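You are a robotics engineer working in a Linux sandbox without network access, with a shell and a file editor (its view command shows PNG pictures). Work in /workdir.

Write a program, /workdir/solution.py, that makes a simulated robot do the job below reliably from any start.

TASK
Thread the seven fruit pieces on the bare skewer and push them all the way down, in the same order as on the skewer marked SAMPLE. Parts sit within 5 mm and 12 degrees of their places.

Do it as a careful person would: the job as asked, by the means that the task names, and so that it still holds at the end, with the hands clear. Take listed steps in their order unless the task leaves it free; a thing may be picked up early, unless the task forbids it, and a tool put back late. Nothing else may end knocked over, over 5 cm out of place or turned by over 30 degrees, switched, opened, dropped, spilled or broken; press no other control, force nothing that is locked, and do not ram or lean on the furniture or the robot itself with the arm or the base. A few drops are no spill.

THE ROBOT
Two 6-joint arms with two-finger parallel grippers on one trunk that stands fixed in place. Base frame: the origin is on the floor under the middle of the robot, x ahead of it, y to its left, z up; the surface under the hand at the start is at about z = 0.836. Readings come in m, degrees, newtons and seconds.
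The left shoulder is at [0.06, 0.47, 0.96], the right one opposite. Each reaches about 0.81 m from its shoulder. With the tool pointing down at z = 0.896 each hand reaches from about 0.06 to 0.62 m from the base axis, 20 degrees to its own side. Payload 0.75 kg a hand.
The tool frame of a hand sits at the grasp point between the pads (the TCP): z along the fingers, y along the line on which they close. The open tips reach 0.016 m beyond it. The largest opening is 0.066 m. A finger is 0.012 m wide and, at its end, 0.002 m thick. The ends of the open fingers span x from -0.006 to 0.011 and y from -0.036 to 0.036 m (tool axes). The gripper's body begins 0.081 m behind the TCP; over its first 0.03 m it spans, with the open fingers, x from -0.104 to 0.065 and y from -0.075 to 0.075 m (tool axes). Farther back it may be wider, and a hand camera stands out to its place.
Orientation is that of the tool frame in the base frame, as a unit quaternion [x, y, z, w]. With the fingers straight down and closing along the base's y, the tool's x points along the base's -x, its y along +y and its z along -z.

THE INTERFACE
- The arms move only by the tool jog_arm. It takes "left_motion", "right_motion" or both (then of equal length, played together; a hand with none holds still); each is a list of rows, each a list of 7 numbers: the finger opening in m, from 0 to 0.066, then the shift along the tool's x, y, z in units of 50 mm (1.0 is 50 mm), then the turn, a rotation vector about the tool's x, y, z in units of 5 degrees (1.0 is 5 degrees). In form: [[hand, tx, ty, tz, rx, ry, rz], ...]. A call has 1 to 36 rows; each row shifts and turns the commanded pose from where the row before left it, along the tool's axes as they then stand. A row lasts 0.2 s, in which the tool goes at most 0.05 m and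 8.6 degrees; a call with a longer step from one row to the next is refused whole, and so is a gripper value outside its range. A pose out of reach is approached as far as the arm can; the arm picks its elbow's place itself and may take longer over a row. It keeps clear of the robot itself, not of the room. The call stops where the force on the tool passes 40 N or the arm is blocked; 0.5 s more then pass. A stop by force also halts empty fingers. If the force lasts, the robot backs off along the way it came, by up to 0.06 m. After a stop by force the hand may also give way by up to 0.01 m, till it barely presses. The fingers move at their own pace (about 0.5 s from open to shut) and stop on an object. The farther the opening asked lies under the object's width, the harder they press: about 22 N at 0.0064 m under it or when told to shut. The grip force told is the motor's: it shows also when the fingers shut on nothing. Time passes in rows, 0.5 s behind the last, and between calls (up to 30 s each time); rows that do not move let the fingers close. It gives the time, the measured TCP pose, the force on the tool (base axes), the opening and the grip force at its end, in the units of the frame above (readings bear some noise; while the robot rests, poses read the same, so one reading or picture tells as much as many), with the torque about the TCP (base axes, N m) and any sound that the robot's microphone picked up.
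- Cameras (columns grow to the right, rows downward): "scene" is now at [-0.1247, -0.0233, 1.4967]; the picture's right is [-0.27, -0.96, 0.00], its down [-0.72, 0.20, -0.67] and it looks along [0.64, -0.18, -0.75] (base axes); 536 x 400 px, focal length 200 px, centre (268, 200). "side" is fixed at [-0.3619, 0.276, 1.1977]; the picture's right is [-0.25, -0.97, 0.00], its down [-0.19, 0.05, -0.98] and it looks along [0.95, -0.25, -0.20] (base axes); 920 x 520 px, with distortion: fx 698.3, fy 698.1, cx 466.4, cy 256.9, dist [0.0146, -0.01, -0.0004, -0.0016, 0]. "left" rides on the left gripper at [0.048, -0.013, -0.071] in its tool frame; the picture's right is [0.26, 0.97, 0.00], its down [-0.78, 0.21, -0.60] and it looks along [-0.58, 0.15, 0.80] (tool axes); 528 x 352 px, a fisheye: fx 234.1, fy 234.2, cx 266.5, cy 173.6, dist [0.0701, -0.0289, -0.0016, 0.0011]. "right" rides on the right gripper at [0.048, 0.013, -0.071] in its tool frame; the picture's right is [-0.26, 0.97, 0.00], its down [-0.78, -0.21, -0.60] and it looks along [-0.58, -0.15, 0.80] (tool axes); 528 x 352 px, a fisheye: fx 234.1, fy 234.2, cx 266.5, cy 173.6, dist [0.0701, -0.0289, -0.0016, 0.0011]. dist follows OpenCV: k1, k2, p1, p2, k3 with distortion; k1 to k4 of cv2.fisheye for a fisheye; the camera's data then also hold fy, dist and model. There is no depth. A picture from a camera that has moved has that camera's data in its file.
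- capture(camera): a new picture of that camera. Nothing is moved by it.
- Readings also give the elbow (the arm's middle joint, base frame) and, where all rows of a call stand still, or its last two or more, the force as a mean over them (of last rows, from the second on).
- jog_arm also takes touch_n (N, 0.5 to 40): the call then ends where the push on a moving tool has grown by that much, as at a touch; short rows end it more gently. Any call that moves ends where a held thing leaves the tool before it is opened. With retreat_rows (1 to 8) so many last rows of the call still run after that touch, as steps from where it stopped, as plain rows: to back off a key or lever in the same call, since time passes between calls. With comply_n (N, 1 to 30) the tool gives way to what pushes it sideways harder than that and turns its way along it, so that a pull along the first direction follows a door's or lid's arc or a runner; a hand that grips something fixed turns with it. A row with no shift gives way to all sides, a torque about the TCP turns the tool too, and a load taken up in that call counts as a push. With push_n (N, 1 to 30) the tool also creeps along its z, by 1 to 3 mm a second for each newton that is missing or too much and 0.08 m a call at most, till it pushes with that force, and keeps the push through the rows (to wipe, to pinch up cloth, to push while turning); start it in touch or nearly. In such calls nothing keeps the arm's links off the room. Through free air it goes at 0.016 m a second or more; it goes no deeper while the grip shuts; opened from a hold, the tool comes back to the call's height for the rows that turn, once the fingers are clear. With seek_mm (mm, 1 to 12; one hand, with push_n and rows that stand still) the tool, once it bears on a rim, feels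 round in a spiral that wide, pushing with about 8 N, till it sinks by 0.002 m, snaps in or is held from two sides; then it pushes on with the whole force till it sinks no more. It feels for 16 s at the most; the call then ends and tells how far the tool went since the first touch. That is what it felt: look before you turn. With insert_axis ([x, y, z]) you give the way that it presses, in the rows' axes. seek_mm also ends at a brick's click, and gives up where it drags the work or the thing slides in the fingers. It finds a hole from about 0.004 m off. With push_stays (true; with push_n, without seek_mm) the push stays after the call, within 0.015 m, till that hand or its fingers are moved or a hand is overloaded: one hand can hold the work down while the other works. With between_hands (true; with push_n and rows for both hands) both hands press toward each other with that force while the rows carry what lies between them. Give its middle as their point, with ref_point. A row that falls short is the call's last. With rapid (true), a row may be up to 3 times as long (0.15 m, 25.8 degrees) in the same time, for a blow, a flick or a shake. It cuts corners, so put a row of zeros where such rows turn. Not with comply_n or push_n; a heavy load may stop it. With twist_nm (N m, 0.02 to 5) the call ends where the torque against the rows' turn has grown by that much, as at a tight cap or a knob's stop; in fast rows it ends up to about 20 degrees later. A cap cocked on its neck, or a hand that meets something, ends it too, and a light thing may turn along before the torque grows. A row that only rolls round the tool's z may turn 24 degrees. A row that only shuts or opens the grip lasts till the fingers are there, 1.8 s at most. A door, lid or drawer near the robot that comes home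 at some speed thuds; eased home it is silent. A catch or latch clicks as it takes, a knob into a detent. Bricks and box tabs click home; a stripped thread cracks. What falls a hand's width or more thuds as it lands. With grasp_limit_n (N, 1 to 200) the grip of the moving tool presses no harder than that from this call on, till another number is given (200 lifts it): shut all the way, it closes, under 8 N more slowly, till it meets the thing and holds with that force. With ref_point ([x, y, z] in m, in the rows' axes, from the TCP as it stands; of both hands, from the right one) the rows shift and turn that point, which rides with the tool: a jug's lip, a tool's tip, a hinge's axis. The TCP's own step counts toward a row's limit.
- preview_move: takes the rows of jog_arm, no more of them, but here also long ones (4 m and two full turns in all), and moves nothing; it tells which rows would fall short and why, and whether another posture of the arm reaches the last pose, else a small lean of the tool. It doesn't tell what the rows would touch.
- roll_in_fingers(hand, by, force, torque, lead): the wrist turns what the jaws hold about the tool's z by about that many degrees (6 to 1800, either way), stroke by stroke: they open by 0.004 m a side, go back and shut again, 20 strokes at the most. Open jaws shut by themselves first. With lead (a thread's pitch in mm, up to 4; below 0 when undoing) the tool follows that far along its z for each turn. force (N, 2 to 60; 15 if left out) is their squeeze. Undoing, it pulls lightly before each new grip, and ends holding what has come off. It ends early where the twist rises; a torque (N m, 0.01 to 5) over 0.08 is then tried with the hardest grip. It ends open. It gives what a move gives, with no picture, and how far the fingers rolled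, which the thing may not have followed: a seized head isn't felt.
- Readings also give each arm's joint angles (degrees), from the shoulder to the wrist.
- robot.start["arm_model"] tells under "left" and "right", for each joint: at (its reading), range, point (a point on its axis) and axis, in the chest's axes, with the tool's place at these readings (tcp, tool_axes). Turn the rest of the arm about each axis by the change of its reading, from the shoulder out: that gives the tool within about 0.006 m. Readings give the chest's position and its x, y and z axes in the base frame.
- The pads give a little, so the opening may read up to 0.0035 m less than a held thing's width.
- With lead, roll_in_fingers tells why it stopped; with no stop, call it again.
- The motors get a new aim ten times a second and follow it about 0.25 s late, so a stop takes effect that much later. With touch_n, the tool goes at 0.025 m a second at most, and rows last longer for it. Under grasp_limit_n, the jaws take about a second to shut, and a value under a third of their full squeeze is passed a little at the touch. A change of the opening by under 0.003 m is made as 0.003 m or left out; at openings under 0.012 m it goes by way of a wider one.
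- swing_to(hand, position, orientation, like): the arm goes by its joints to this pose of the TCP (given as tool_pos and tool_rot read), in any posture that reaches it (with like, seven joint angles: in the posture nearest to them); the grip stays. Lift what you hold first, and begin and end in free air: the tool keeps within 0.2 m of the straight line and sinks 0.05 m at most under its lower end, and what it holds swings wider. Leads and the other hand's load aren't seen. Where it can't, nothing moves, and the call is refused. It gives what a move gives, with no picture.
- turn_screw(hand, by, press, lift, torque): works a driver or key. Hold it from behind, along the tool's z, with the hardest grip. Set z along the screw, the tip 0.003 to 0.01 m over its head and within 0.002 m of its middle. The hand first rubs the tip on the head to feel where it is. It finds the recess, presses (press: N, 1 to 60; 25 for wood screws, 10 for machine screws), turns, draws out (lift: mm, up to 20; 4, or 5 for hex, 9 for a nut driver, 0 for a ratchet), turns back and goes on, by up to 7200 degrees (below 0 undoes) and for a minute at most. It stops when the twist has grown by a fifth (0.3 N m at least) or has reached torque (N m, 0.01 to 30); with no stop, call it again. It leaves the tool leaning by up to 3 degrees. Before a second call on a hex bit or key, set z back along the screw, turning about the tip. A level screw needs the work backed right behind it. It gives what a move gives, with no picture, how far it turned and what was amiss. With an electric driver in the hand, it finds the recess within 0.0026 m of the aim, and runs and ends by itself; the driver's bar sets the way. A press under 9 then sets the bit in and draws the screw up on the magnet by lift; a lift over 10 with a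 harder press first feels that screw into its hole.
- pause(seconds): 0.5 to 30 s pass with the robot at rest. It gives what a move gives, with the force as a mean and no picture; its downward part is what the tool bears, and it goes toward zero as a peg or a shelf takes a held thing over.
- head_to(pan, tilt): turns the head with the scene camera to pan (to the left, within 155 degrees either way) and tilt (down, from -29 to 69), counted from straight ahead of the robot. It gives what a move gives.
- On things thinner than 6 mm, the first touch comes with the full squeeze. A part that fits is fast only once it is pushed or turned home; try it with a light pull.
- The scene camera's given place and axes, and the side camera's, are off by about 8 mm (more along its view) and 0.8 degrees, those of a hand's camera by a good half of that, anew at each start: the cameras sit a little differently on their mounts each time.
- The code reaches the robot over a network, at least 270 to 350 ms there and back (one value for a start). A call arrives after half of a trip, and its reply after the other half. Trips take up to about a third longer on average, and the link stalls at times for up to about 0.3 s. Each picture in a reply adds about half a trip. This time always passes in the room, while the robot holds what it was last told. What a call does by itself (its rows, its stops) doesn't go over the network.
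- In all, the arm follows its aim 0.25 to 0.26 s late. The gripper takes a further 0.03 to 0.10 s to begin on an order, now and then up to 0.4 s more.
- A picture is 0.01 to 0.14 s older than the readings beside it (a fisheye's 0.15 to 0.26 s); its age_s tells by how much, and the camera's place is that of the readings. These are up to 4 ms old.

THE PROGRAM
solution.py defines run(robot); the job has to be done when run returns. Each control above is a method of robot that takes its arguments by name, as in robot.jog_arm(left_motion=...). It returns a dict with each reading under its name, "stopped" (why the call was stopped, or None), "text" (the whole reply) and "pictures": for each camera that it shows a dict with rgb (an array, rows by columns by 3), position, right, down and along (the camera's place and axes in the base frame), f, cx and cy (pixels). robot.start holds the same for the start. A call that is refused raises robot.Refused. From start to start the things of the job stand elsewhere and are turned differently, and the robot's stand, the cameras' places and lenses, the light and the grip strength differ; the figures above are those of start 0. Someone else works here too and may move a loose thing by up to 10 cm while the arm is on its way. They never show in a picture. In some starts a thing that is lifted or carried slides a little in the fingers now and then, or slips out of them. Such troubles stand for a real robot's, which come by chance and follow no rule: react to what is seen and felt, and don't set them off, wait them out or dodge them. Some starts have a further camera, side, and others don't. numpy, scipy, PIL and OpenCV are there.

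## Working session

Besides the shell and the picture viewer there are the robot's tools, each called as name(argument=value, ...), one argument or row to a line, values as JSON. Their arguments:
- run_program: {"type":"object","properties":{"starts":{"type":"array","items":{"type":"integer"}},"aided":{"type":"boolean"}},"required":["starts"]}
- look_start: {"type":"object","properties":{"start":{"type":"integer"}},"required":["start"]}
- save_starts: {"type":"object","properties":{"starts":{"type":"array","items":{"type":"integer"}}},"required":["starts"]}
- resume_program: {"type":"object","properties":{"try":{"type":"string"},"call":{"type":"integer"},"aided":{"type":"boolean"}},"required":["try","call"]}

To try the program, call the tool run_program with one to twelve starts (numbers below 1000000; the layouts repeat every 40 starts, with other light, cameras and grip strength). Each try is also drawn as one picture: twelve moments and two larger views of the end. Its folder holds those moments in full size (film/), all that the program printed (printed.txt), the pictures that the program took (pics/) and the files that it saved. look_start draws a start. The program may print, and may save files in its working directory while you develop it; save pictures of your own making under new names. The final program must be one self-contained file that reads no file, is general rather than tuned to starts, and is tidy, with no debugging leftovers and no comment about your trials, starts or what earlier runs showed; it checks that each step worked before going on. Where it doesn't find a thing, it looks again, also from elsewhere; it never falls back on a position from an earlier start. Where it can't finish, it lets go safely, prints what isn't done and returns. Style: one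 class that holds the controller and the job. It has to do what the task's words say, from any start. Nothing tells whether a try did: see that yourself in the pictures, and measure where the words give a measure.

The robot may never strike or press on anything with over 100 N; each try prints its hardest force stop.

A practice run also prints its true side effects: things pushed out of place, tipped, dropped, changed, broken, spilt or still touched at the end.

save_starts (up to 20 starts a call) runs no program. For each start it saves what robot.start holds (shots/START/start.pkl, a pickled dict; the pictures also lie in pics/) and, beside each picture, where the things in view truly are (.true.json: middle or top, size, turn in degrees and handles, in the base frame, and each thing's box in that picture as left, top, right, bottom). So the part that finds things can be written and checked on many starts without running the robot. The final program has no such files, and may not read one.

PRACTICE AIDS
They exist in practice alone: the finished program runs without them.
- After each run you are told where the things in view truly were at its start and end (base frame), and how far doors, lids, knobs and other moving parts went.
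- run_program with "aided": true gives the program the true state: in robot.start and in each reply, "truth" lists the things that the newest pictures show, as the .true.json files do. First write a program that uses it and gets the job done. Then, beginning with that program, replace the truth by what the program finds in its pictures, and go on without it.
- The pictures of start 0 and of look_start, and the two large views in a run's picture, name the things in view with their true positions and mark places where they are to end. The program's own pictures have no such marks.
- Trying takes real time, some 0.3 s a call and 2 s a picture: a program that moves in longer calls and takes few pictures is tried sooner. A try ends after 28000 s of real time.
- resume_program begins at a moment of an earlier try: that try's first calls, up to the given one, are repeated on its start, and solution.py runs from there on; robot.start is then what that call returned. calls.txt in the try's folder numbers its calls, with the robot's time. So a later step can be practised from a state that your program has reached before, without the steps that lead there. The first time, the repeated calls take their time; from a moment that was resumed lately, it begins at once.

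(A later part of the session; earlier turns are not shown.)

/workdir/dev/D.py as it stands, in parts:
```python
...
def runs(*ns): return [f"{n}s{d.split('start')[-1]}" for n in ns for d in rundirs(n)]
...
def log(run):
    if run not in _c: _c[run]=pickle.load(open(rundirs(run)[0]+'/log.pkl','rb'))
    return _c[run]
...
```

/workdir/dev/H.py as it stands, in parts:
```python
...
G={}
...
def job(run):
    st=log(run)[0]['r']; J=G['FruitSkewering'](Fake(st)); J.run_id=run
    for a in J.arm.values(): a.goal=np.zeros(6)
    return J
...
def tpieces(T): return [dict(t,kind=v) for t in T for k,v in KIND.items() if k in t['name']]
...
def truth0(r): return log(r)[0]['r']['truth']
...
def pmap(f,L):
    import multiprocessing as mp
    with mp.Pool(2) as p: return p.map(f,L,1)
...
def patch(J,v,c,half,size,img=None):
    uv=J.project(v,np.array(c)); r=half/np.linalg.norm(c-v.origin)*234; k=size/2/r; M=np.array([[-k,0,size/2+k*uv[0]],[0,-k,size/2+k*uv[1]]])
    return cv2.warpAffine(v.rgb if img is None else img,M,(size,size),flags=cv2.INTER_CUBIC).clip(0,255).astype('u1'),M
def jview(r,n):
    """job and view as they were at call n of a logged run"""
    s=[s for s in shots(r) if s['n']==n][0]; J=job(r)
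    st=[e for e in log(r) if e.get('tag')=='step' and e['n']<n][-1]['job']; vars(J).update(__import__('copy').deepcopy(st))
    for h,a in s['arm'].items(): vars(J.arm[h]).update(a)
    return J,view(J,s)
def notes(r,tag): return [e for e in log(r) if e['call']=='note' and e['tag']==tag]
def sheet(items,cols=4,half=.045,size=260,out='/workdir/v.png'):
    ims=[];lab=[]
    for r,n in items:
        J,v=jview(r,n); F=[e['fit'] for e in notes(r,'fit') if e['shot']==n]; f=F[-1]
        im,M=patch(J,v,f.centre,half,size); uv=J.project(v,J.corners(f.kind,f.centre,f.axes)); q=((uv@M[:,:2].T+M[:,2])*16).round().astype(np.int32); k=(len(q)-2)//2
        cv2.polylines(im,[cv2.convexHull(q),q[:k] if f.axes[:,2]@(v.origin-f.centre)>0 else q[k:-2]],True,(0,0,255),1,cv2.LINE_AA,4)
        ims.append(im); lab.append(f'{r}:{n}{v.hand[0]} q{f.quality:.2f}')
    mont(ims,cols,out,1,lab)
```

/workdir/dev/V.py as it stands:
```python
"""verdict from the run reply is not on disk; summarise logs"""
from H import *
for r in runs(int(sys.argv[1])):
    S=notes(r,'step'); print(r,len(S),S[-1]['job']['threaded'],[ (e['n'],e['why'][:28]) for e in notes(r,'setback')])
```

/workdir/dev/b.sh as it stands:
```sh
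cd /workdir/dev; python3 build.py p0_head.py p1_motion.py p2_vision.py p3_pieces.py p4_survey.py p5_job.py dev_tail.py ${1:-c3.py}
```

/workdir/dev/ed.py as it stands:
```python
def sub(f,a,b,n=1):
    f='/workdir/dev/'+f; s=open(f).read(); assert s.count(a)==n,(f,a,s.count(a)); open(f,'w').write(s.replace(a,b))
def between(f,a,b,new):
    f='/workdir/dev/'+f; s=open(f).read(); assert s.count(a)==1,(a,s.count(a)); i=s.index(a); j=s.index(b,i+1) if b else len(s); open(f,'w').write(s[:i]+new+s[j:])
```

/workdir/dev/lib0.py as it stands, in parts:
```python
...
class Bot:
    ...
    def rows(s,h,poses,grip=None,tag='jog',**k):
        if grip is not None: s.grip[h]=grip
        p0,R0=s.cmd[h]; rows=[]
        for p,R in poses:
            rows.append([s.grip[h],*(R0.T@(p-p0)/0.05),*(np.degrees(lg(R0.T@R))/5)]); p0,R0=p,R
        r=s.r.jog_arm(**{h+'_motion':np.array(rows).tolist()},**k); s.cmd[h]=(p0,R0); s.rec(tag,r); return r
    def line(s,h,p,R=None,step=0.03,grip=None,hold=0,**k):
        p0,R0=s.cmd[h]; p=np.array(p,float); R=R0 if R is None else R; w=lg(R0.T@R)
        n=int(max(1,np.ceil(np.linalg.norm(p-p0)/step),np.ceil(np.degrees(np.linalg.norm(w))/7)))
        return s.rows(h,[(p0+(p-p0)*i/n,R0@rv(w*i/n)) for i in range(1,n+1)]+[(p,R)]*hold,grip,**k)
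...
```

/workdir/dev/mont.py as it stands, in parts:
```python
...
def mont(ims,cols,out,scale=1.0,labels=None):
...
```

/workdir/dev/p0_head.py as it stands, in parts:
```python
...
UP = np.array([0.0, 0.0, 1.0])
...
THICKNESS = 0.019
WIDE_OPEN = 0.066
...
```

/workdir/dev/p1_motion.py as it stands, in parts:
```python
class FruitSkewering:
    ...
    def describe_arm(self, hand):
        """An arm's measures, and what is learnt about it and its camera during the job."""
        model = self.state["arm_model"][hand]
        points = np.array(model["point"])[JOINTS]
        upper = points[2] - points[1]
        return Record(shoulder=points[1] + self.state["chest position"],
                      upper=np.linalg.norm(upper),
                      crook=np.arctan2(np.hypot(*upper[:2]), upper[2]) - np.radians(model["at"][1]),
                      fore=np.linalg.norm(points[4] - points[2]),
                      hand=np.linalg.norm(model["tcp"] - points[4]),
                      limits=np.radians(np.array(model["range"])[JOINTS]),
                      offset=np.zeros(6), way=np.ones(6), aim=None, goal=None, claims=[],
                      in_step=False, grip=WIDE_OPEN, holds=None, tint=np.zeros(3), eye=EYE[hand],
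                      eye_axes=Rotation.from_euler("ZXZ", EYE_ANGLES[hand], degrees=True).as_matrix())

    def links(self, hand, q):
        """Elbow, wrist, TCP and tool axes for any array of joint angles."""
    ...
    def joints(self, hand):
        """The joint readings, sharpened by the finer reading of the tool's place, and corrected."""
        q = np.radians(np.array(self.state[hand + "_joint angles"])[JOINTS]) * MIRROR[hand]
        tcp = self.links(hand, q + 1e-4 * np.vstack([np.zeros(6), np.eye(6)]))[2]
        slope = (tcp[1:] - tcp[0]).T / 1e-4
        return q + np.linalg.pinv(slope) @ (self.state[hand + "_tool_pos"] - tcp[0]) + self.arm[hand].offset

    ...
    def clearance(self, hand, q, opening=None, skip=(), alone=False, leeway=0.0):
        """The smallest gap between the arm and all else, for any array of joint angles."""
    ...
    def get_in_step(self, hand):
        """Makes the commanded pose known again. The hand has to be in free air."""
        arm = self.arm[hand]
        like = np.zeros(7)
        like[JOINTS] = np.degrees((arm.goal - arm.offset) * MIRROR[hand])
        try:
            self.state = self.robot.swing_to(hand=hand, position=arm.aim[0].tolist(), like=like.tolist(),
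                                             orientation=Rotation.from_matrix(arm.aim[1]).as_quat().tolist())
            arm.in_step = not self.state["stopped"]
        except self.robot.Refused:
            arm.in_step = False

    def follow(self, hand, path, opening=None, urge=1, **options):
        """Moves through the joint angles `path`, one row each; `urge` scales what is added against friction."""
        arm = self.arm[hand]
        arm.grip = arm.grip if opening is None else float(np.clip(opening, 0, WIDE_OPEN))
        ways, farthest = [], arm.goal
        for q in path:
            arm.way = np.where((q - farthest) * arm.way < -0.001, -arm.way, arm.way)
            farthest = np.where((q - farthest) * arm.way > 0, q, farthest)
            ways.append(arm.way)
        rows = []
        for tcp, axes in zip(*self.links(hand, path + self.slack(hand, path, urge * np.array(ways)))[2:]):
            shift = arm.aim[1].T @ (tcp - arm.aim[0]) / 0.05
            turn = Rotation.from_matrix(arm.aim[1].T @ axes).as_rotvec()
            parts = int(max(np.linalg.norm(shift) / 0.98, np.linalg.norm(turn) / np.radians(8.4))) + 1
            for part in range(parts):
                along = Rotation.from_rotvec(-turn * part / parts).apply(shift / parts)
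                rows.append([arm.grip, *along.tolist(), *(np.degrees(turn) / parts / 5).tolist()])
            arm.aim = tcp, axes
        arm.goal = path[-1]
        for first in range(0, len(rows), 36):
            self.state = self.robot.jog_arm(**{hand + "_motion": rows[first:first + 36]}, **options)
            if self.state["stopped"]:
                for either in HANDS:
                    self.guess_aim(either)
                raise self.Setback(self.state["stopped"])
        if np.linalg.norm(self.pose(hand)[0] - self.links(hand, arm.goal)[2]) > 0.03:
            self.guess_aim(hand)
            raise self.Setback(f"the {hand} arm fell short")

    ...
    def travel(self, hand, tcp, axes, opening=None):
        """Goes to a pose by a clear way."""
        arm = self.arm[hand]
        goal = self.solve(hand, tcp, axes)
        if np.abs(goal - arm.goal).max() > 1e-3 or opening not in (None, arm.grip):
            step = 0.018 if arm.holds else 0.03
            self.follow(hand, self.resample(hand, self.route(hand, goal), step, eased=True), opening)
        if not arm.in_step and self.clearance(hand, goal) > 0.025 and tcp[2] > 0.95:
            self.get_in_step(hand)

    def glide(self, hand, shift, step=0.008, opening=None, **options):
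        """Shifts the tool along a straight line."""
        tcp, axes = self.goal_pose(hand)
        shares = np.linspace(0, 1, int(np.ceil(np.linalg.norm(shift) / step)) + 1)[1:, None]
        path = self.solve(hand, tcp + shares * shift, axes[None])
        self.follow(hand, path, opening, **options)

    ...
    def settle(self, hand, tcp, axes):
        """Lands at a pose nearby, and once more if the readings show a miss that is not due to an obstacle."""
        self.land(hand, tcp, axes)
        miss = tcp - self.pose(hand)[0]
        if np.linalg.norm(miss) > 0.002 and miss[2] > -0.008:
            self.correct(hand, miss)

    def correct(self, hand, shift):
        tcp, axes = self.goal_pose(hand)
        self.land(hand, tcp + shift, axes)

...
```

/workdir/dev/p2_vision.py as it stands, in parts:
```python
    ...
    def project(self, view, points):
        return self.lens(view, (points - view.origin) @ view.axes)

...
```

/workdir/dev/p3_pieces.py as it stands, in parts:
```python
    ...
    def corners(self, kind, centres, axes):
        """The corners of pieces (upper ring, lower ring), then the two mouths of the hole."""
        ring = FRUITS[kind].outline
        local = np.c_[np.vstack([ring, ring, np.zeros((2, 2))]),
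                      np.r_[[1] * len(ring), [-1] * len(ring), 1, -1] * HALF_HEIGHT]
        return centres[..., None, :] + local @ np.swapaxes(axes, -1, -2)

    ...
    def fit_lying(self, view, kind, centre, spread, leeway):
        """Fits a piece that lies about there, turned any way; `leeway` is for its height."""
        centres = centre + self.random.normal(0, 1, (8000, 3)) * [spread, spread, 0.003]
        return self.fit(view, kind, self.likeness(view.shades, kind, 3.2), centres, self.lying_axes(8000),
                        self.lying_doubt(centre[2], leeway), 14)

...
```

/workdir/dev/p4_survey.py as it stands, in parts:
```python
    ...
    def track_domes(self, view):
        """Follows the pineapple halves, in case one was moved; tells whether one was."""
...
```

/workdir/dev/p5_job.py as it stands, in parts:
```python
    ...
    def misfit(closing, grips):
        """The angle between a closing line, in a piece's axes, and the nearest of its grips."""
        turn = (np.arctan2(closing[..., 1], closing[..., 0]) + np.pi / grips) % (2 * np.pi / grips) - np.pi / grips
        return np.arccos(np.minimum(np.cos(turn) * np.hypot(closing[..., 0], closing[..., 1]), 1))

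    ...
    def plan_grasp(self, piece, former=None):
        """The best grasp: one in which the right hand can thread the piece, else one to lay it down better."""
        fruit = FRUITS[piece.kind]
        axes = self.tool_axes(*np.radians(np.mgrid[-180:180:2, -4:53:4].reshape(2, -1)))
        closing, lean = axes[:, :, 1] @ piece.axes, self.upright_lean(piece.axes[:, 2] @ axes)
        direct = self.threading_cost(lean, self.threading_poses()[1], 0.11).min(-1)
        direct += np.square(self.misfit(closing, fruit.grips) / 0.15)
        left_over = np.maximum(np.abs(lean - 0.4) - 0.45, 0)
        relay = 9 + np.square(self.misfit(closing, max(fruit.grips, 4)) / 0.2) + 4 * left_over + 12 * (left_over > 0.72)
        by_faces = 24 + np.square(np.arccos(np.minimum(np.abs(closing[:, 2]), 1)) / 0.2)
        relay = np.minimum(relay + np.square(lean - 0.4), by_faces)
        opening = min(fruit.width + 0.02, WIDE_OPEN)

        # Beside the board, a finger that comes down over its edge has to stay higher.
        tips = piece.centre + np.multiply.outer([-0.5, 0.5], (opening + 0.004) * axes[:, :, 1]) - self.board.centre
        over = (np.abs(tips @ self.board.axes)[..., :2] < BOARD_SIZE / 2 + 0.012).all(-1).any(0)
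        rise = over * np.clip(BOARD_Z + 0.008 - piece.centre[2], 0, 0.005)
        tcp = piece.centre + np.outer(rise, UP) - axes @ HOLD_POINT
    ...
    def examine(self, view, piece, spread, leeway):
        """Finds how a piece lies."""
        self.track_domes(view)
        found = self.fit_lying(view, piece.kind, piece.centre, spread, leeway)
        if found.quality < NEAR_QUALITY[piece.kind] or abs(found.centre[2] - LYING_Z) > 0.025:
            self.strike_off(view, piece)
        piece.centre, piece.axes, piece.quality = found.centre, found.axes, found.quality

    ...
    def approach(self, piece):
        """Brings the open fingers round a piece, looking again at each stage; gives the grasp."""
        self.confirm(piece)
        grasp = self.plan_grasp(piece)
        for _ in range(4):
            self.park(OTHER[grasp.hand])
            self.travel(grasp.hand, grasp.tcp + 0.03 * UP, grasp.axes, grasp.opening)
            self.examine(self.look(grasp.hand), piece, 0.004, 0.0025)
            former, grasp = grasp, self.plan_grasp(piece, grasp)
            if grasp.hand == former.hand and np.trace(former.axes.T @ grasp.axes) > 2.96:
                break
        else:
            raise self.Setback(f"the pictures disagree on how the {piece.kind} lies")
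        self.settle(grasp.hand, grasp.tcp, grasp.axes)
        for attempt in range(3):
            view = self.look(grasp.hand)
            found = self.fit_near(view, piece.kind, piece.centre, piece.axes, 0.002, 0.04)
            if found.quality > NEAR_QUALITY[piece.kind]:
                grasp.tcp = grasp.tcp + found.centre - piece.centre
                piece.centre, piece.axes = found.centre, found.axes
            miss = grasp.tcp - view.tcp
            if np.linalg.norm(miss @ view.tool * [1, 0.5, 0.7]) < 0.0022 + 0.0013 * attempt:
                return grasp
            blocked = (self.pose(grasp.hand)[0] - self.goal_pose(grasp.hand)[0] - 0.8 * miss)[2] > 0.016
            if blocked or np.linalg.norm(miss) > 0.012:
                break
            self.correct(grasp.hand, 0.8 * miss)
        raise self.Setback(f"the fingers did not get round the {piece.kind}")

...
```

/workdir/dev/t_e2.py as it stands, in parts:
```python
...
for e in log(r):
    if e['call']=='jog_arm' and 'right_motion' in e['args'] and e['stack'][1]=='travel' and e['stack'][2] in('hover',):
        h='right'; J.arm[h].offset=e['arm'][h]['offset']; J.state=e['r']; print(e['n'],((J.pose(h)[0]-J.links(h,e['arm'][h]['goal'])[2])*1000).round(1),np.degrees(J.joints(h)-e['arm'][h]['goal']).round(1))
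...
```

```bash
cd /workdir/dev; cat > t_a.py <<'EOF'
from H import *
def one(r):
    J=job(r); out={'left':[],'right':[]}; first=[]
    L=log(r)
    for e in L:
        if e['call']=='jog_arm' and not e['r']['stopped'] and 'arm' in e:
            h='left' if 'left_motion' in e['args'] else 'right'; a=e['arm'][h]
            J.state=e['r']; J.arm[h].offset=a['offset']; q=J.joints(h)
            if 'travel' in e['stack'] and np.abs(q-a['goal']).max()<.1: out[h].append((e['n'],a['way'][0],np.degrees(q-a['goal'])[0]))
            if e['stack'][1:4]==['land','settle','approach']:
                t,R=J.links(h,q)[2:]; first.append((r,e['n'],h[0],(t-J.links(h,a['goal'])[2])@R*1e3))
    return r,out,first
if __name__=='__main__':
    O=pmap(one,runs(22,23,31)); A=[]
    for r,out,first in O:
        s=r.ljust(8)
        for h in ('right','left'):
            a=np.array(out[h]); 
            for part in np.array_split(a,3):
                p,m=[np.median(part[part[:,1]==w,2]) for w in (1,-1)]
                s+=f' {(p+m)/2:+.2f}/{(m-p)/2:+.2f}'
            s+=' |'
        A+=first
        if r.startswith('31') or '--all' in sys.argv: print(s)
    M=np.array([a[3] for a in A]); print(len(M),np.percentile(np.abs(M),[50,90,97,100],axis=0))
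    print([(a[0],a[1],a[2],a[3].round().tolist()) for a in A if np.abs(a[3][:2]).max()>5.5 or abs(a[3][2])>8])
EOF
python3 t_a.py; python3 V.py 22 | grep -c round; python3 V.py 23 | grep round
```

```text
31s1005  +0.01/-0.07 +0.29/-0.03 +0.41/-0.07 | +0.03/+0.07 +0.00/+0.04 -0.10/+0.08 |
31s1010  -0.05/+0.05 -0.12/+0.05 +0.09/+0.01 | +0.06/+0.04 +0.18/+0.03 +0.16/+0.02 |
31s1011  -0.05/+0.03 -0.08/-0.05 -0.40/-0.12 | -0.09/+0.04 -0.00/+0.08 -0.05/+0.10 |
31s1019  -0.02/+0.01 +0.05/+0.03 +0.17/+0.08 | -0.08/+0.11 +0.00/+0.05 +0.04/+0.12 |
31s1031  -0.03/-0.09 +0.06/-0.02 +0.39/+0.08 | -0.01/+0.04 -0.05/+0.01 -0.11/+0.02 |
31s1034  -0.01/+0.01 -0.25/-0.06 -0.53/-0.46 | +0.02/+0.05 +0.06/+0.06 +0.05/+0.07 |
31s1039  -0.03/+0.02 -0.02/-0.05 +0.03/-0.06 | -0.10/+0.01 +0.05/+0.06 +0.12/-0.01 |
31s1041  +0.00/+0.09 +0.08/-0.05 +0.07/-0.04 | +0.01/+0.05 +0.08/-0.00 +0.28/-0.09 |
31s1048  -0.02/-0.03 +0.29/-0.03 +0.03/-0.07 | +0.02/+0.03 +0.02/+0.02 -0.03/+0.00 |
31s63    +0.02/+0.06 +0.16/+0.06 +0.16/-0.05 | +0.13/+0.17 +0.34/+0.02 +0.46/-0.14 |
31s66    -0.13/-0.01 -0.05/+0.07 -0.06/-0.01 | -0.01/+0.14 +0.02/+0.04 -0.10/+0.07 |
31s68    -0.09/-0.02 -0.09/-0.00 -0.33/-0.02 | +0.00/-0.05 +0.05/-0.03 +0.22/-0.07 |
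367 [[0.996 0.989 0.946]
 [2.721 3.038 2.266]
 [3.92  4.898 3.345]
 [7.829 5.802 5.598]]
[('23s12', 366, 'r', [1.0, 6.0, 2.0]), ('23s6', 51, 'l', [-3.0, -6.0, -4.0]), ('31s1005', 219, 'r', [-0.0, -6.0, 1.0]), ('31s1011', 268, 'r', [-7.0, 2.0, -5.0]), ('31s1019', 137, 'r', [-8.0, -2.0, -0.0]), ('31s1019', 258, 'r', [-7.0, -2.0, -3.0]), ('31s1031', 353, 'r', [-6.0, 3.0, 2.0])]
0
```

```bash
cd /workdir/dev; cat > t_a2.py <<'EOF'
from H import *
R=['31s1034','31s1005','31s1031','31s1011','31s1019','31s68']
W,Hh=1400,130
im=np.full((Hh*len(R),W,3),255,'u1')
for k,r in enumerate(R):
    J=job(r); y0=k*Hh+Hh//2
    cv2.line(im,(0,y0),(W,y0),(200,200,200)); cv2.putText(im,r,(2,y0-45),0,.5,(0,0,0))
    for e in log(r):
        x=int(e['n']*2.7)
        if e['call']=='swing_to' and e['args']['hand']=='right': cv2.line(im,(x,y0-60),(x,y0+60),(0,160,0))
        if e['call']=='jog_arm' and not e['r']['stopped'] and 'arm' in e and 'right_motion' in e['args']:
            a=e['arm']['right']; J.state=e['r']; J.arm['right'].offset=a['offset']; q=J.joints('right')
            d=np.degrees(q-a['goal'])
            if 'travel' in e['stack'] and np.abs(d).max()<5:
                cv2.circle(im,(x,int(y0-d[0]*50)),3,(0,0,255) if 'park' in e['stack'] else (255,0,0),-1)
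                cv2.circle(im,(x,int(y0-d[5]*50)),2,(0,180,180),-1)
cv2.imwrite('/workdir/v.png',im)
e=[e for e in log(R[0]) if e['call']=='jog_arm'][20]; print(e['r']['text'][:900]); print(e['args'].get('right_motion',e['args'].get('left_motion'))[:2])
EOF
python3 t_a2.py
```

```text
clock: 86.2
left_tool_pos: [0.3888, -0.0639, 1.0736]
left_tool_rot: [0.453, 0.801, -0.194, 0.34]
left_wrist_force: [-2.2, 2.9, -0.7]
left_wrist_torque: [0.02, 0.04, -0.05]
left_grip_width: 0.0659
left_grasp_force: 0.0
left_joint angles: [58.1, 25.5, 0.0, 63.1, 1.1, 45.3, -1.5]
left_elbow: [0.157, 0.3151, 1.205]
right_tool_pos: [0.2511, -0.4002, 1.133]
right_tool_rot: [-0.174, 0.973, 0.026, 0.149]
right_wrist_force: [0.5, 0.0, 0.2]
right_wrist_torque: [0.01, -0.03, 0.0]
right_grip_width: 0.0659
right_grasp_force: 0.0
right_joint angles: [20.1, -38.8, 0.0, 110.9, 0.0, 90.6, -0.3]
right_elbow: [-0.0731, -0.519, 1.2308]
left joints allow a turn about the tool's z of: [170.0, -170.0]
chest position: [0.0001, 0.0, 0.9601]
chest axes: [[1.0, 0.0, 0.0], [0.0, 1.0, 0.0], [0.0, 0.0, 1.0]]
head pan, tilt: [-12.7, 43.7]
[[0.066, -0.16739511691882739, -0.06252826274814911, 0.007474475507926847, 2.4963602192588988e-05, -0.2215011665240639, 0.027434245594732017], [0.066, -0.30089956361072384, -0.119946980627148, 0.014770308897899348, 0.00770618289209758, -0.40507654312562896, 0.047109155262724925]]
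```

View /workdir/v.png

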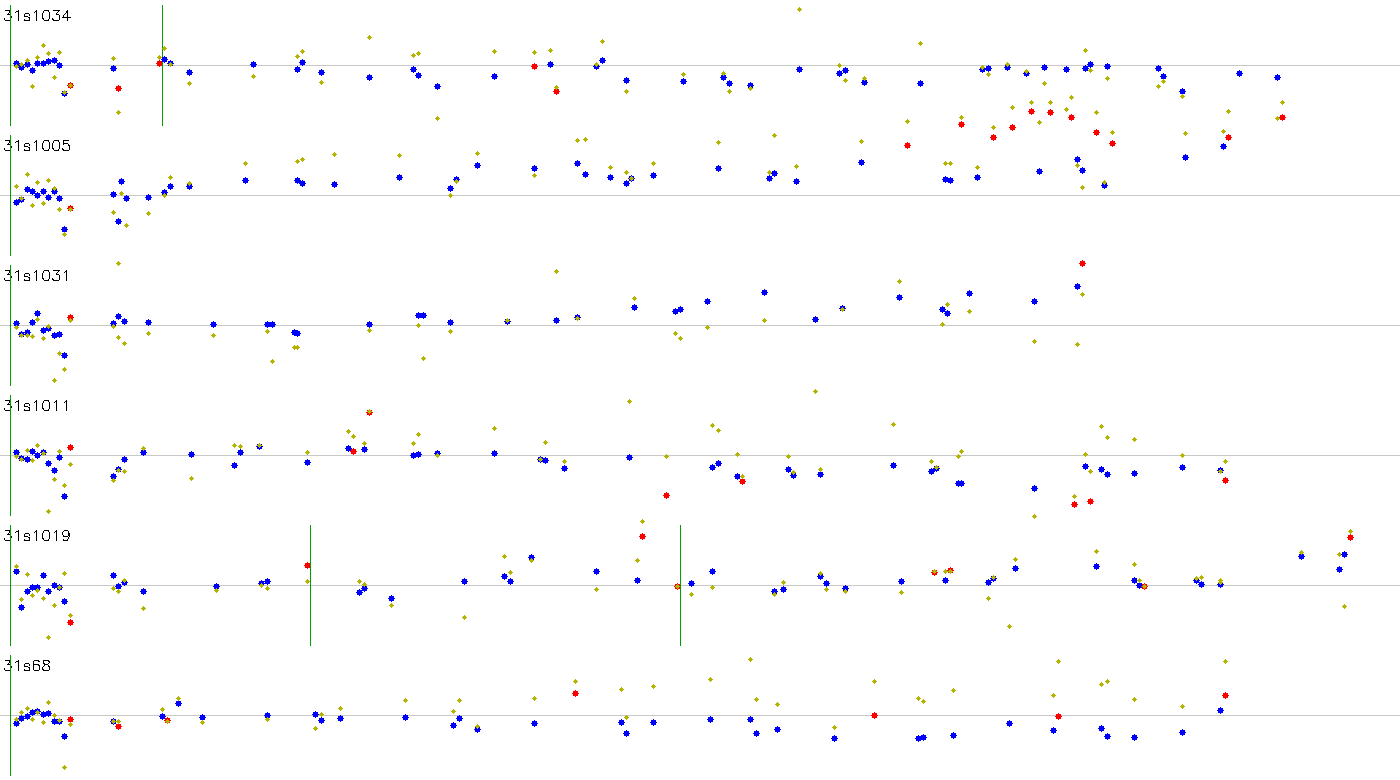

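```bash
cd /workdir/dev; python3 - <<'EOF'
from H import *
sheet([('31s1034',n) for n in (200,367,370,377,391,393,396,399,405,411,414,417)]+[('31s1011',130),('31s1011',136),('31s63',69),('31s63',208),('31s1039',62),('31s1005',380)],cols=6,half=.06,size=280)
for r in ('31s1034','31s1011','31s63','31s1039'):
    j=notes(r,'step')[1]['job']; T=tpieces(truth0(r))
    print(r,[(p.kind[:4],(p.centre[:2]*1e3).round().tolist(),round(float(p.quality),1),round(float(min(np.linalg.norm(p.centre-t['centre']) for t in T if t['kind']==p.kind)*1e3))) for p in j['pieces']])
EOF
```

```text
31s1034 [('wate', [355.0, 83.0], 6.3, 8), ('wate', [326.0, -82.0], 5.4, 6), ('hone', [449.0, -25.0], 4.3, 10), ('pine', [505.0, 172.0], 2.9, 11), ('pine', [429.0, 92.0], 2.3, 9), ('bana', [495.0, 97.0], 2.4, 10), ('pine', [550.0, 254.0], 0.1, 92)]
31s1011 [('wate', [328.0, 158.0], 4.3, 6), ('wate', [312.0, -9.0], 3.7, 6), ('hone', [514.0, 191.0], 1.8, 9), ('pine', [519.0, 54.0], 1.2, 9), ('bana', [394.0, 106.0], 2.2, 98), ('pine', [455.0, 69.0], 0.8, 7)]
31s63 [('wate', [321.0, 32.0], 3.5, 2), ('wate', [342.0, -50.0], 2.6, 4), ('pine', [317.0, 263.0], 0.5, 4), ('pine', [402.0, 299.0], 0.5, 5), ('bana', [396.0, 187.0], 1.0, 87), ('hone', [320.0, 190.0], 0.3, 2)]
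31s1039 [('wate', [589.0, 117.0], 12.3, 6), ('wate', [392.0, 17.0], 10.6, 6), ('hone', [458.0, 184.0], 3.3, 4), ('pine', [424.0, 254.0], 3.0, 5), ('pine', [386.0, 122.0], 2.8, 5), ('pine', [514.0, 221.0], 2.5, 3), ('bana', [371.0, 204.0], 2.0, 4)]
```

View /workdir/v.png

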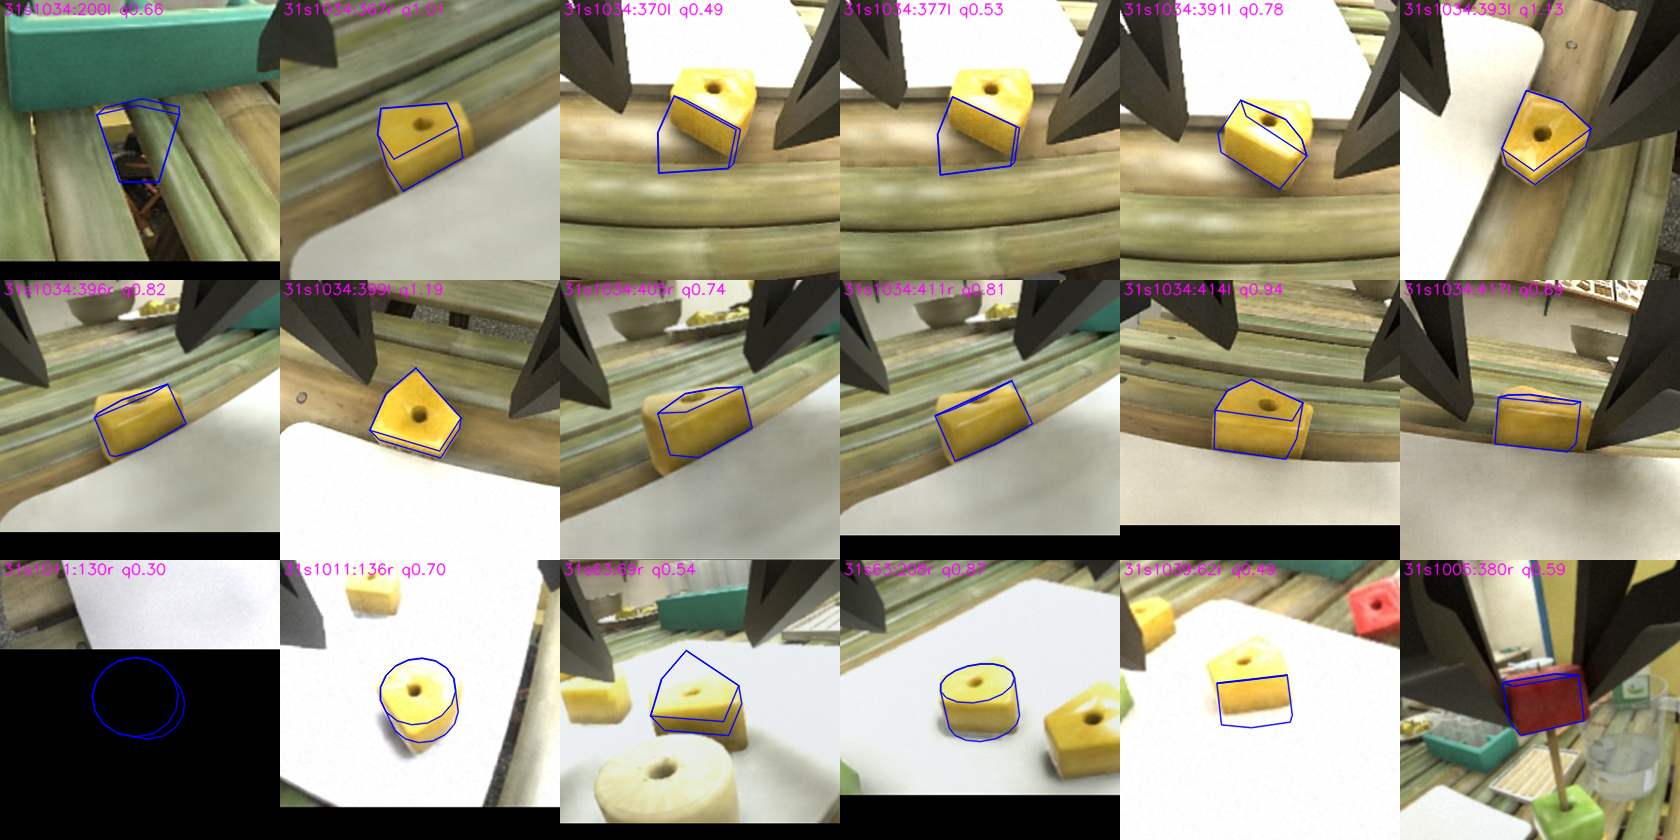

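```bash
cd /workdir/dev; python3 - <<'EOF'
from H import *
import collections
C=collections.Counter()
for r in runs(19,20,21,22,23,31):
    try: L=log(r)
    except Exception: continue
    last=None
    for e in L:
        if e['call']=='jog_arm':
            h='left' if 'left_motion' in e['args'] else 'right'; a=e.get('arm',{}).get(h)
            if not a: continue
            if a['holds'] and 'pick_up' in e['stack'] and 'glide' in e['stack']: C[h,a['holds'].kind]+=1
            if e['r']['stopped'] and 'left the tool' in e['r']['stopped']:
                k=a['holds']; 
                print(r,e['n'],h,k and k.kind[:5],k and ((k.centre-G['HOLD_POINT'])*1e3).round(),'misfit',k and round(float(np.degrees(G['FruitSkewering'].misfit(k.axes[1],4)))),'w',last[h+'_grip_width'],'F',last[h+'_grasp_force'],e['stack'][2:5],e['r']['stopped'][11:18],len(e['args'][h+'_motion']),np.round(e['r'][h+'_tool_pos'],2))
        if 'r' in e and 'clock' in e['r']: last=e['r']
print(C)
EOF
cat > t_ex.py <<'EOF'
from H import *
def one(r):
    out=[]; L=log(r); prev=None
    for e in notes(r,'fit'):
        if e['who']!='examine': continue
        f=e['fit']
        if f.quality<1.0:
            J,v=jview(r,e['shot']); sp,lw=(.006,.005) if e['by']=='confirm' else (.004,.0025)
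            g=J.fit_lying(v,f.kind,f.centre,.009,.008)
            out.append((r,e['shot'],e['by'],f,g))
    return out
if __name__=='__main__':
    O=sum(pmap(one,runs(23,31)),[]); pickle.dump(O,open('ex.pkl','wb')); print(len(O))
    B=sorted([o for o in O if o[4].quality>o[3].quality+.08],key=lambda o:o[3].quality-o[4].quality); print(len(B))
    ims=[];lab=[]
    for r,n,by,f,g in B[:24]:
        J,v=jview(r,n); im,M=patch(J,v,g.centre,.04,200)
        for x,col in ((f,(0,0,255)),(g,(255,0,255))):
            q=((J.project(v,J.corners(x.kind,x.centre,x.axes))@M[:,:2].T+M[:,2])*16).round().astype(np.int32); k=(len(q)-2)//2
            cv2.polylines(im,[cv2.convexHull(q),q[:k] if x.axes[:,2]@(v.origin-x.centre)>0 else q[k:-2]],True,col,1,cv2.LINE_AA,4)
        ims.append(im); lab.append(f'{r[2:]}:{n}{by[0]} {f.quality:.2f}>{g.quality:.2f} {(g.centre[2]-f.centre[2])*1e3:.0f}')
    mont(ims,8,'/workdir/v.png',1,lab)
EOF
time python3 t_ex.py
```

```text
21s19 54 left pinea [-0.  0. -1.] misfit 8 w 0.032 F 4.8 ['lay_down', 'step', 'step'] row 36  36 [0.41 0.08 0.92]
21s19 350 left None None misfit None w 0.0655 F 0.1 ['move_camera', 'stand_by', 'hover'] row 1 ( 8 [0.37 0.   1.15]
22s2 333 left water [-1.  1.  2.] misfit 6 w 0.0254 F 0.1 ['settle', 'lay_down', 'step'] row 1 ( 5 [0.42 0.08 0.89]
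22s9 208 right pinea [-1. -1.  6.] misfit 18 w 0.0344 F 8.7 ['lay_down', 'step', 'step'] row 25  25 [0.42 0.09 0.91]
31s1019 109 right water [-2. -1. -2.] misfit 27 w 0.0288 F 7.9 ['lay_down', 'step', 'step'] row 20  28 [ 0.38 -0.01  0.93]
31s1019 246 left pinea [0. 0. 2.] misfit 11 w 0.0322 F 7.3 ['pick_up', 'step', 'step'] row 6 ( 6 [0.32 0.17 0.91]
31s1034 54 left pinea [1. 1. 2.] misfit 15 w 0.0279 F 9.8 ['lay_down', 'step', 'step'] row 13  20 [0.44 0.08 0.93]
31s1048 309 right water [-1. -0.  0.] misfit 6 w 0.0258 F 8.9 ['hover', 'thread', 'step'] row 22  29 [ 0.47 -0.16  1.13]
31s66 236 left pinea [ 2.  0. -1.] misfit 3 w 0.03 F 8.7 ['lay_down', 'step', 'step'] row 25  36 [0.43 0.12 0.91]
31s66 251 left pinea [ 1. -0.  2.] misfit 22 w 0.032 F 5.9 ['pick_up', 'step', 'step'] row 6 ( 6 [0.31 0.11 0.91]
Counter({('right', 'pineapple'): 159, ('right', 'watermelon'): 92, ('left', 'pineapple'): 71, ('left', 'banana'): 64, ('right', 'banana'): 48, ('right', 'honeydew'): 47, ('left', 'watermelon'): 32, ('left', 'honeydew'): 10})
107
13
real	0m22.167s
user	0m40.061s
sys	0m1.504s
```

View /workdir/v.png

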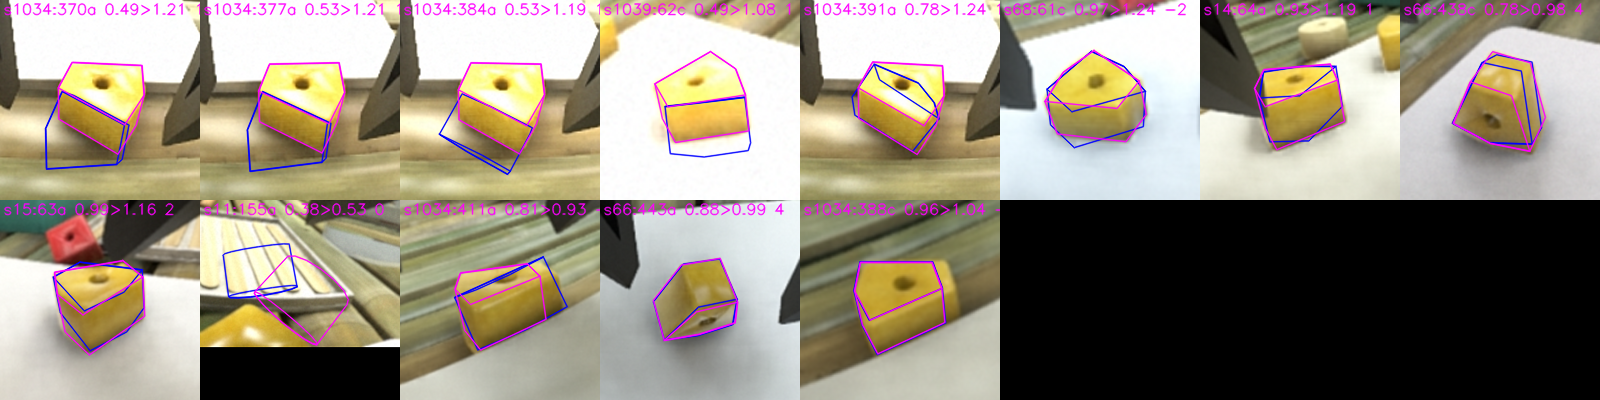

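```bash
cd /workdir/dev; python3 - <<'EOF'
from H import *
import collections
F=G['FruitSkewering']; rows=[]
for r in runs(19,20,21,22,23,31):
    try: L=log(r)
    except Exception: continue
    cur=None
    for e in L:
        if e['call']=='note' and e['tag']=='grasp': g=e['grasp']
        if e['call']=='jog_arm':
            h='left' if 'left_motion' in e['args'] else 'right'; a=e.get('arm',{}).get(h)
            if not a: continue
            if a['holds'] and 'pick_up' in e['stack'] and 'glide' in e['stack']:
                k=a['holds']; cl=k.axes[1]
                cur=dict(r=r,n=e['n'],h=h,kind=k.kind,m2=np.degrees(F.misfit(cl,2)),m4=np.degrees(F.misfit(cl,4)),face=abs(cl[2]),w=last[h+'_grip_width'],f=last[h+'_grasp_force'],slip=0,cost=g.cost,z=(k.centre-G['HOLD_POINT'])[2]*1e3); rows.append(cur)
            if e['r']['stopped'] and 'left the tool' in e['r']['stopped'] and cur and a['holds']: cur['slip']=1
        if 'r' in e and 'clock' in e['r']: last=e['r']
W=[x for x in rows if x['kind']=='pineapple']
for name,S in (('along',[x for x in W if x['m2']<45]),('across',[x for x in W if x['m2']>=45 and x['face']<.7]),('faces',[x for x in W if x['face']>=.7])):
    print(name,len(S),sum(x['slip'] for x in S),np.percentile([x['f'] for x in S],[0,10,50,100]) if S else '')
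for x in W:
    if x['m2']>=45 or x['slip']: print(x['r'],x['n'],x['h'][0],round(x['m2']),round(x['m4']),round(x['face'],2),x['w'],x['f'],round(x['cost'],1),round(x['z'],1),'SLIP'*x['slip'])
EOF
```

```text
along 185 3 [ 3.1   5.52  7.6  10.1 ]
across 45 3 [0.3  3.74 7.   9.4 ]
faces 0 0 
21s18 1345 l 89 1 0.0 0.0297 7.1 9.1 -3.2 
21s18 1407 l 89 3 0.05 0.0294 7.4 9.1 -1.9 
21s18 1425 l 88 2 0.03 0.0294 8.2 9.0 0.6 
21s18 1444 l 88 2 0.02 0.029 6.6 9.1 1.4 
21s18 1465 l 90 2 0.04 0.0294 6.6 9.1 -0.7 
21s18 1549 l 86 4 0.02 0.028 5.9 9.7 1.0 
21s18 1594 l 87 3 0.0 0.029 4.5 9.1 1.4 
21s18 1613 l 84 6 0.01 0.0304 4.4 9.6 -2.6 
21s18 1632 l 82 8 0.01 0.0304 7.5 10.4 -0.2 
21s18 1652 l 82 8 0.0 0.0294 6.5 10.5 -0.1 
21s18 1694 l 89 2 0.03 0.0297 5.8 9.3 -1.8 
21s18 1715 l 85 5 0.01 0.0297 5.4 9.7 -0.5 
21s19 51 l 9 9 0.13 0.032 5.3 9.7 -1.7 SLIP
21s25 54 l 89 1 0.01 0.0303 3.5 9.4 0.4 
21s25 447 l 63 27 0.05 0.0235 0.3 17.8 4.4 
21s25 490 l 89 1 0.0 0.0282 5.9 9.1 3.4 
21s32 103 l 88 3 0.05 0.03 7.7 9.4 -0.5 
21s32 310 l 47 44 0.17 0.0374 4.7 28.7 -2.3 
21s5 368 r 85 5 0.01 0.0326 5.3 14.9 0.1 
21s7 382 l 88 2 0.03 0.0302 4.1 9.1 0.2 
22s1 52 l 88 3 0.02 0.0292 7.0 9.1 0.6 
22s1 390 l 88 2 0.02 0.0281 3.3 9.4 -1.5 
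22s2 51 r 90 0 0.01 0.03 6.7 9.1 -0.6 
22s29 54 l 89 1 0.01 0.0229 4.3 9.9 -0.8 
22s29 237 l 88 5 0.07 0.0307 8.6 11.0 1.9 
22s29 397 l 89 1 0.01 0.0282 7.0 9.1 -0.7 
22s3 249 l 88 3 0.03 0.0296 9.1 10.5 4.4 
22s3 396 l 89 3 0.06 0.03 8.7 9.7 -0.8 
22s35 341 l 84 14 0.23 0.0274 6.4 12.6 4.9 
22s9 206 r 18 18 0.3 0.0344 8.7 4.9 3.9 SLIP
22s9 222 l 90 3 0.05 0.0301 7.1 10.2 3.7 
23s13 223 l 88 4 0.05 0.0319 9.4 10.0 -3.0 
23s14 73 r 78 12 0.02 0.0311 8.0 10.4 -4.0 
23s15 67 r 70 20 0.01 0.0301 8.6 13.5 -0.6 
23s21 350 l 86 4 0.01 0.0302 7.0 9.4 0.3 
23s4 392 l 88 17 0.28 0.031 7.1 12.0 0.6 
31s1019 246 l 11 11 0.14 0.0322 7.3 10.0 1.8 SLIP
31s1034 52 l 89 17 0.29 0.0283 7.9 11.9 -0.1 SLIP
31s1034 212 l 76 14 0.03 0.0309 7.2 14.4 -2.2 
31s1039 235 l 89 1 0.0 0.0302 0.4 9.0 -1.8 
31s1039 405 l 86 4 0.03 0.0302 8.1 9.4 2.2 
31s1041 386 l 89 1 0.01 0.0276 8.3 9.2 -1.8 
31s63 99 l 73 17 0.06 0.0307 5.1 15.0 -3.1 
31s66 234 l 87 4 0.06 0.0303 7.1 9.3 0.9 SLIP
31s66 251 l 78 22 0.31 0.032 5.9 13.2 2.3 SLIP
31s66 449 l 77 13 0.02 0.0279 2.7 13.8 -0.2 
31s68 52 l 89 1 0.01 0.029 8.9 9.1 -0.5 
31s68 222 l 89 1 0.01 0.0292 7.0 9.1 -0.2 
```

```bash
cd /workdir/dev; python3 - <<'EOF'
from ed import *
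# periodic re-sync
sub('p1_motion.py','in_step=False, grip=WIDE_OPEN, holds=None,','in_step=False, rows=0, grip=WIDE_OPEN, holds=None,')
sub('p1_motion.py','''        """Makes the commanded pose known again. The hand has to be in free air."""
        arm = self.arm[hand]
''','''        """Makes the commanded pose known again: it is lost at a stop, and drifts with the rows. Needs free air."""
        arm = self.arm[hand]
        arm.rows = 0
''')
sub('p1_motion.py','''        arm.goal = path[-1]
''','''        arm.goal = path[-1]
        arm.rows += len(rows)
''')
sub('p1_motion.py','''        if not arm.in_step and self.clearance(hand, goal) > 0.025 and tcp[2] > 0.95:
''','''        if (arm.rows > 150 or not arm.in_step) and self.clearance(hand, goal) > 0.025 and tcp[2] > 0.905:
''')
# line up above the piece
sub('p5_job.py','''        self.settle(grasp.hand, grasp.tcp, grasp.axes)
        for attempt in range(3):
            view''','''        self.settle(grasp.hand, grasp.tcp + THICKNESS * UP, grasp.axes)
        for attempt in range(3):
            self.glide(grasp.hand, -THICKNESS * UP, 0.005)
            view''')
sub('p5_job.py','''            self.correct(grasp.hand, 0.8 * miss)
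        raise''','''            self.glide(grasp.hand, THICKNESS * UP)
            self.correct(grasp.hand, 0.8 * miss)
        raise''')
# wider second fit
sub('p5_job.py','''        """Finds how a piece lies."""
        self.track_domes(view)
        found = self.fit_lying(view, piece.kind, piece.centre, spread, leeway)
''','''        """Finds how a piece lies; if it does not fit well where it was expected, also farther off."""
        self.track_domes(view)
        found = self.fit_lying(view, piece.kind, piece.centre, spread, leeway)
        if found.quality < 1:
            farther = self.fit_lying(view, piece.kind, found.centre, 0.009, 0.008)
            found = farther if farther.quality > found.quality + 0.08 else found
''')
sub('p5_job.py','''        by_faces = 24''','''        relay += 3 * (self.misfit(closing, fruit.grips) > np.pi / 4)
        by_faces = 24''')
EOF
grep -n "relay" p5_job.py; cat m6.sh; sed -n 1,200p mock.py | grep -n "def " ; sh b.sh; time sh m6.sh "range(0,40,2)" 2>&1 | tail -24 | cut -c1-200
```

```text
42:        relay = 9 + np.square(self.misfit(closing, max(fruit.grips, 4)) / 0.2) + 4 * left_over + 12 * (left_over > 0.72)
43:        relay += 3 * (self.misfit(closing, fruit.grips) > np.pi / 4)
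45:        relay = np.minimum(relay + np.square(lean - 0.4), by_faces)
54:        for hand, cost in (("right", np.minimum(direct, relay)), ("left", relay)):
timeout 570 python3 m3.py "$1" | awk '{t+=$2; r+=$8; if (NF>8) print substr($0,1,230)} END {print NR, "time", t/NR, "relays", r/NR}'
7:    def __init__(s,n):
9:    def sync(s,h,q,G):
12:    def jog_arm(s,**k):
20:    def swing_to(s,**k): s.calls+=1; return s.st
21:    def capture(s,camera): s.pics+=1; return {'pictures':s.start['pictures']}
12 19s c232 p118 d0.23 s0.99 relays 0 2x Setback: no clear way for the right arm.
20 time 15.35 relays 1.95
real	2m34.691s
user	4m43.529s
sys	0m18.977s
```

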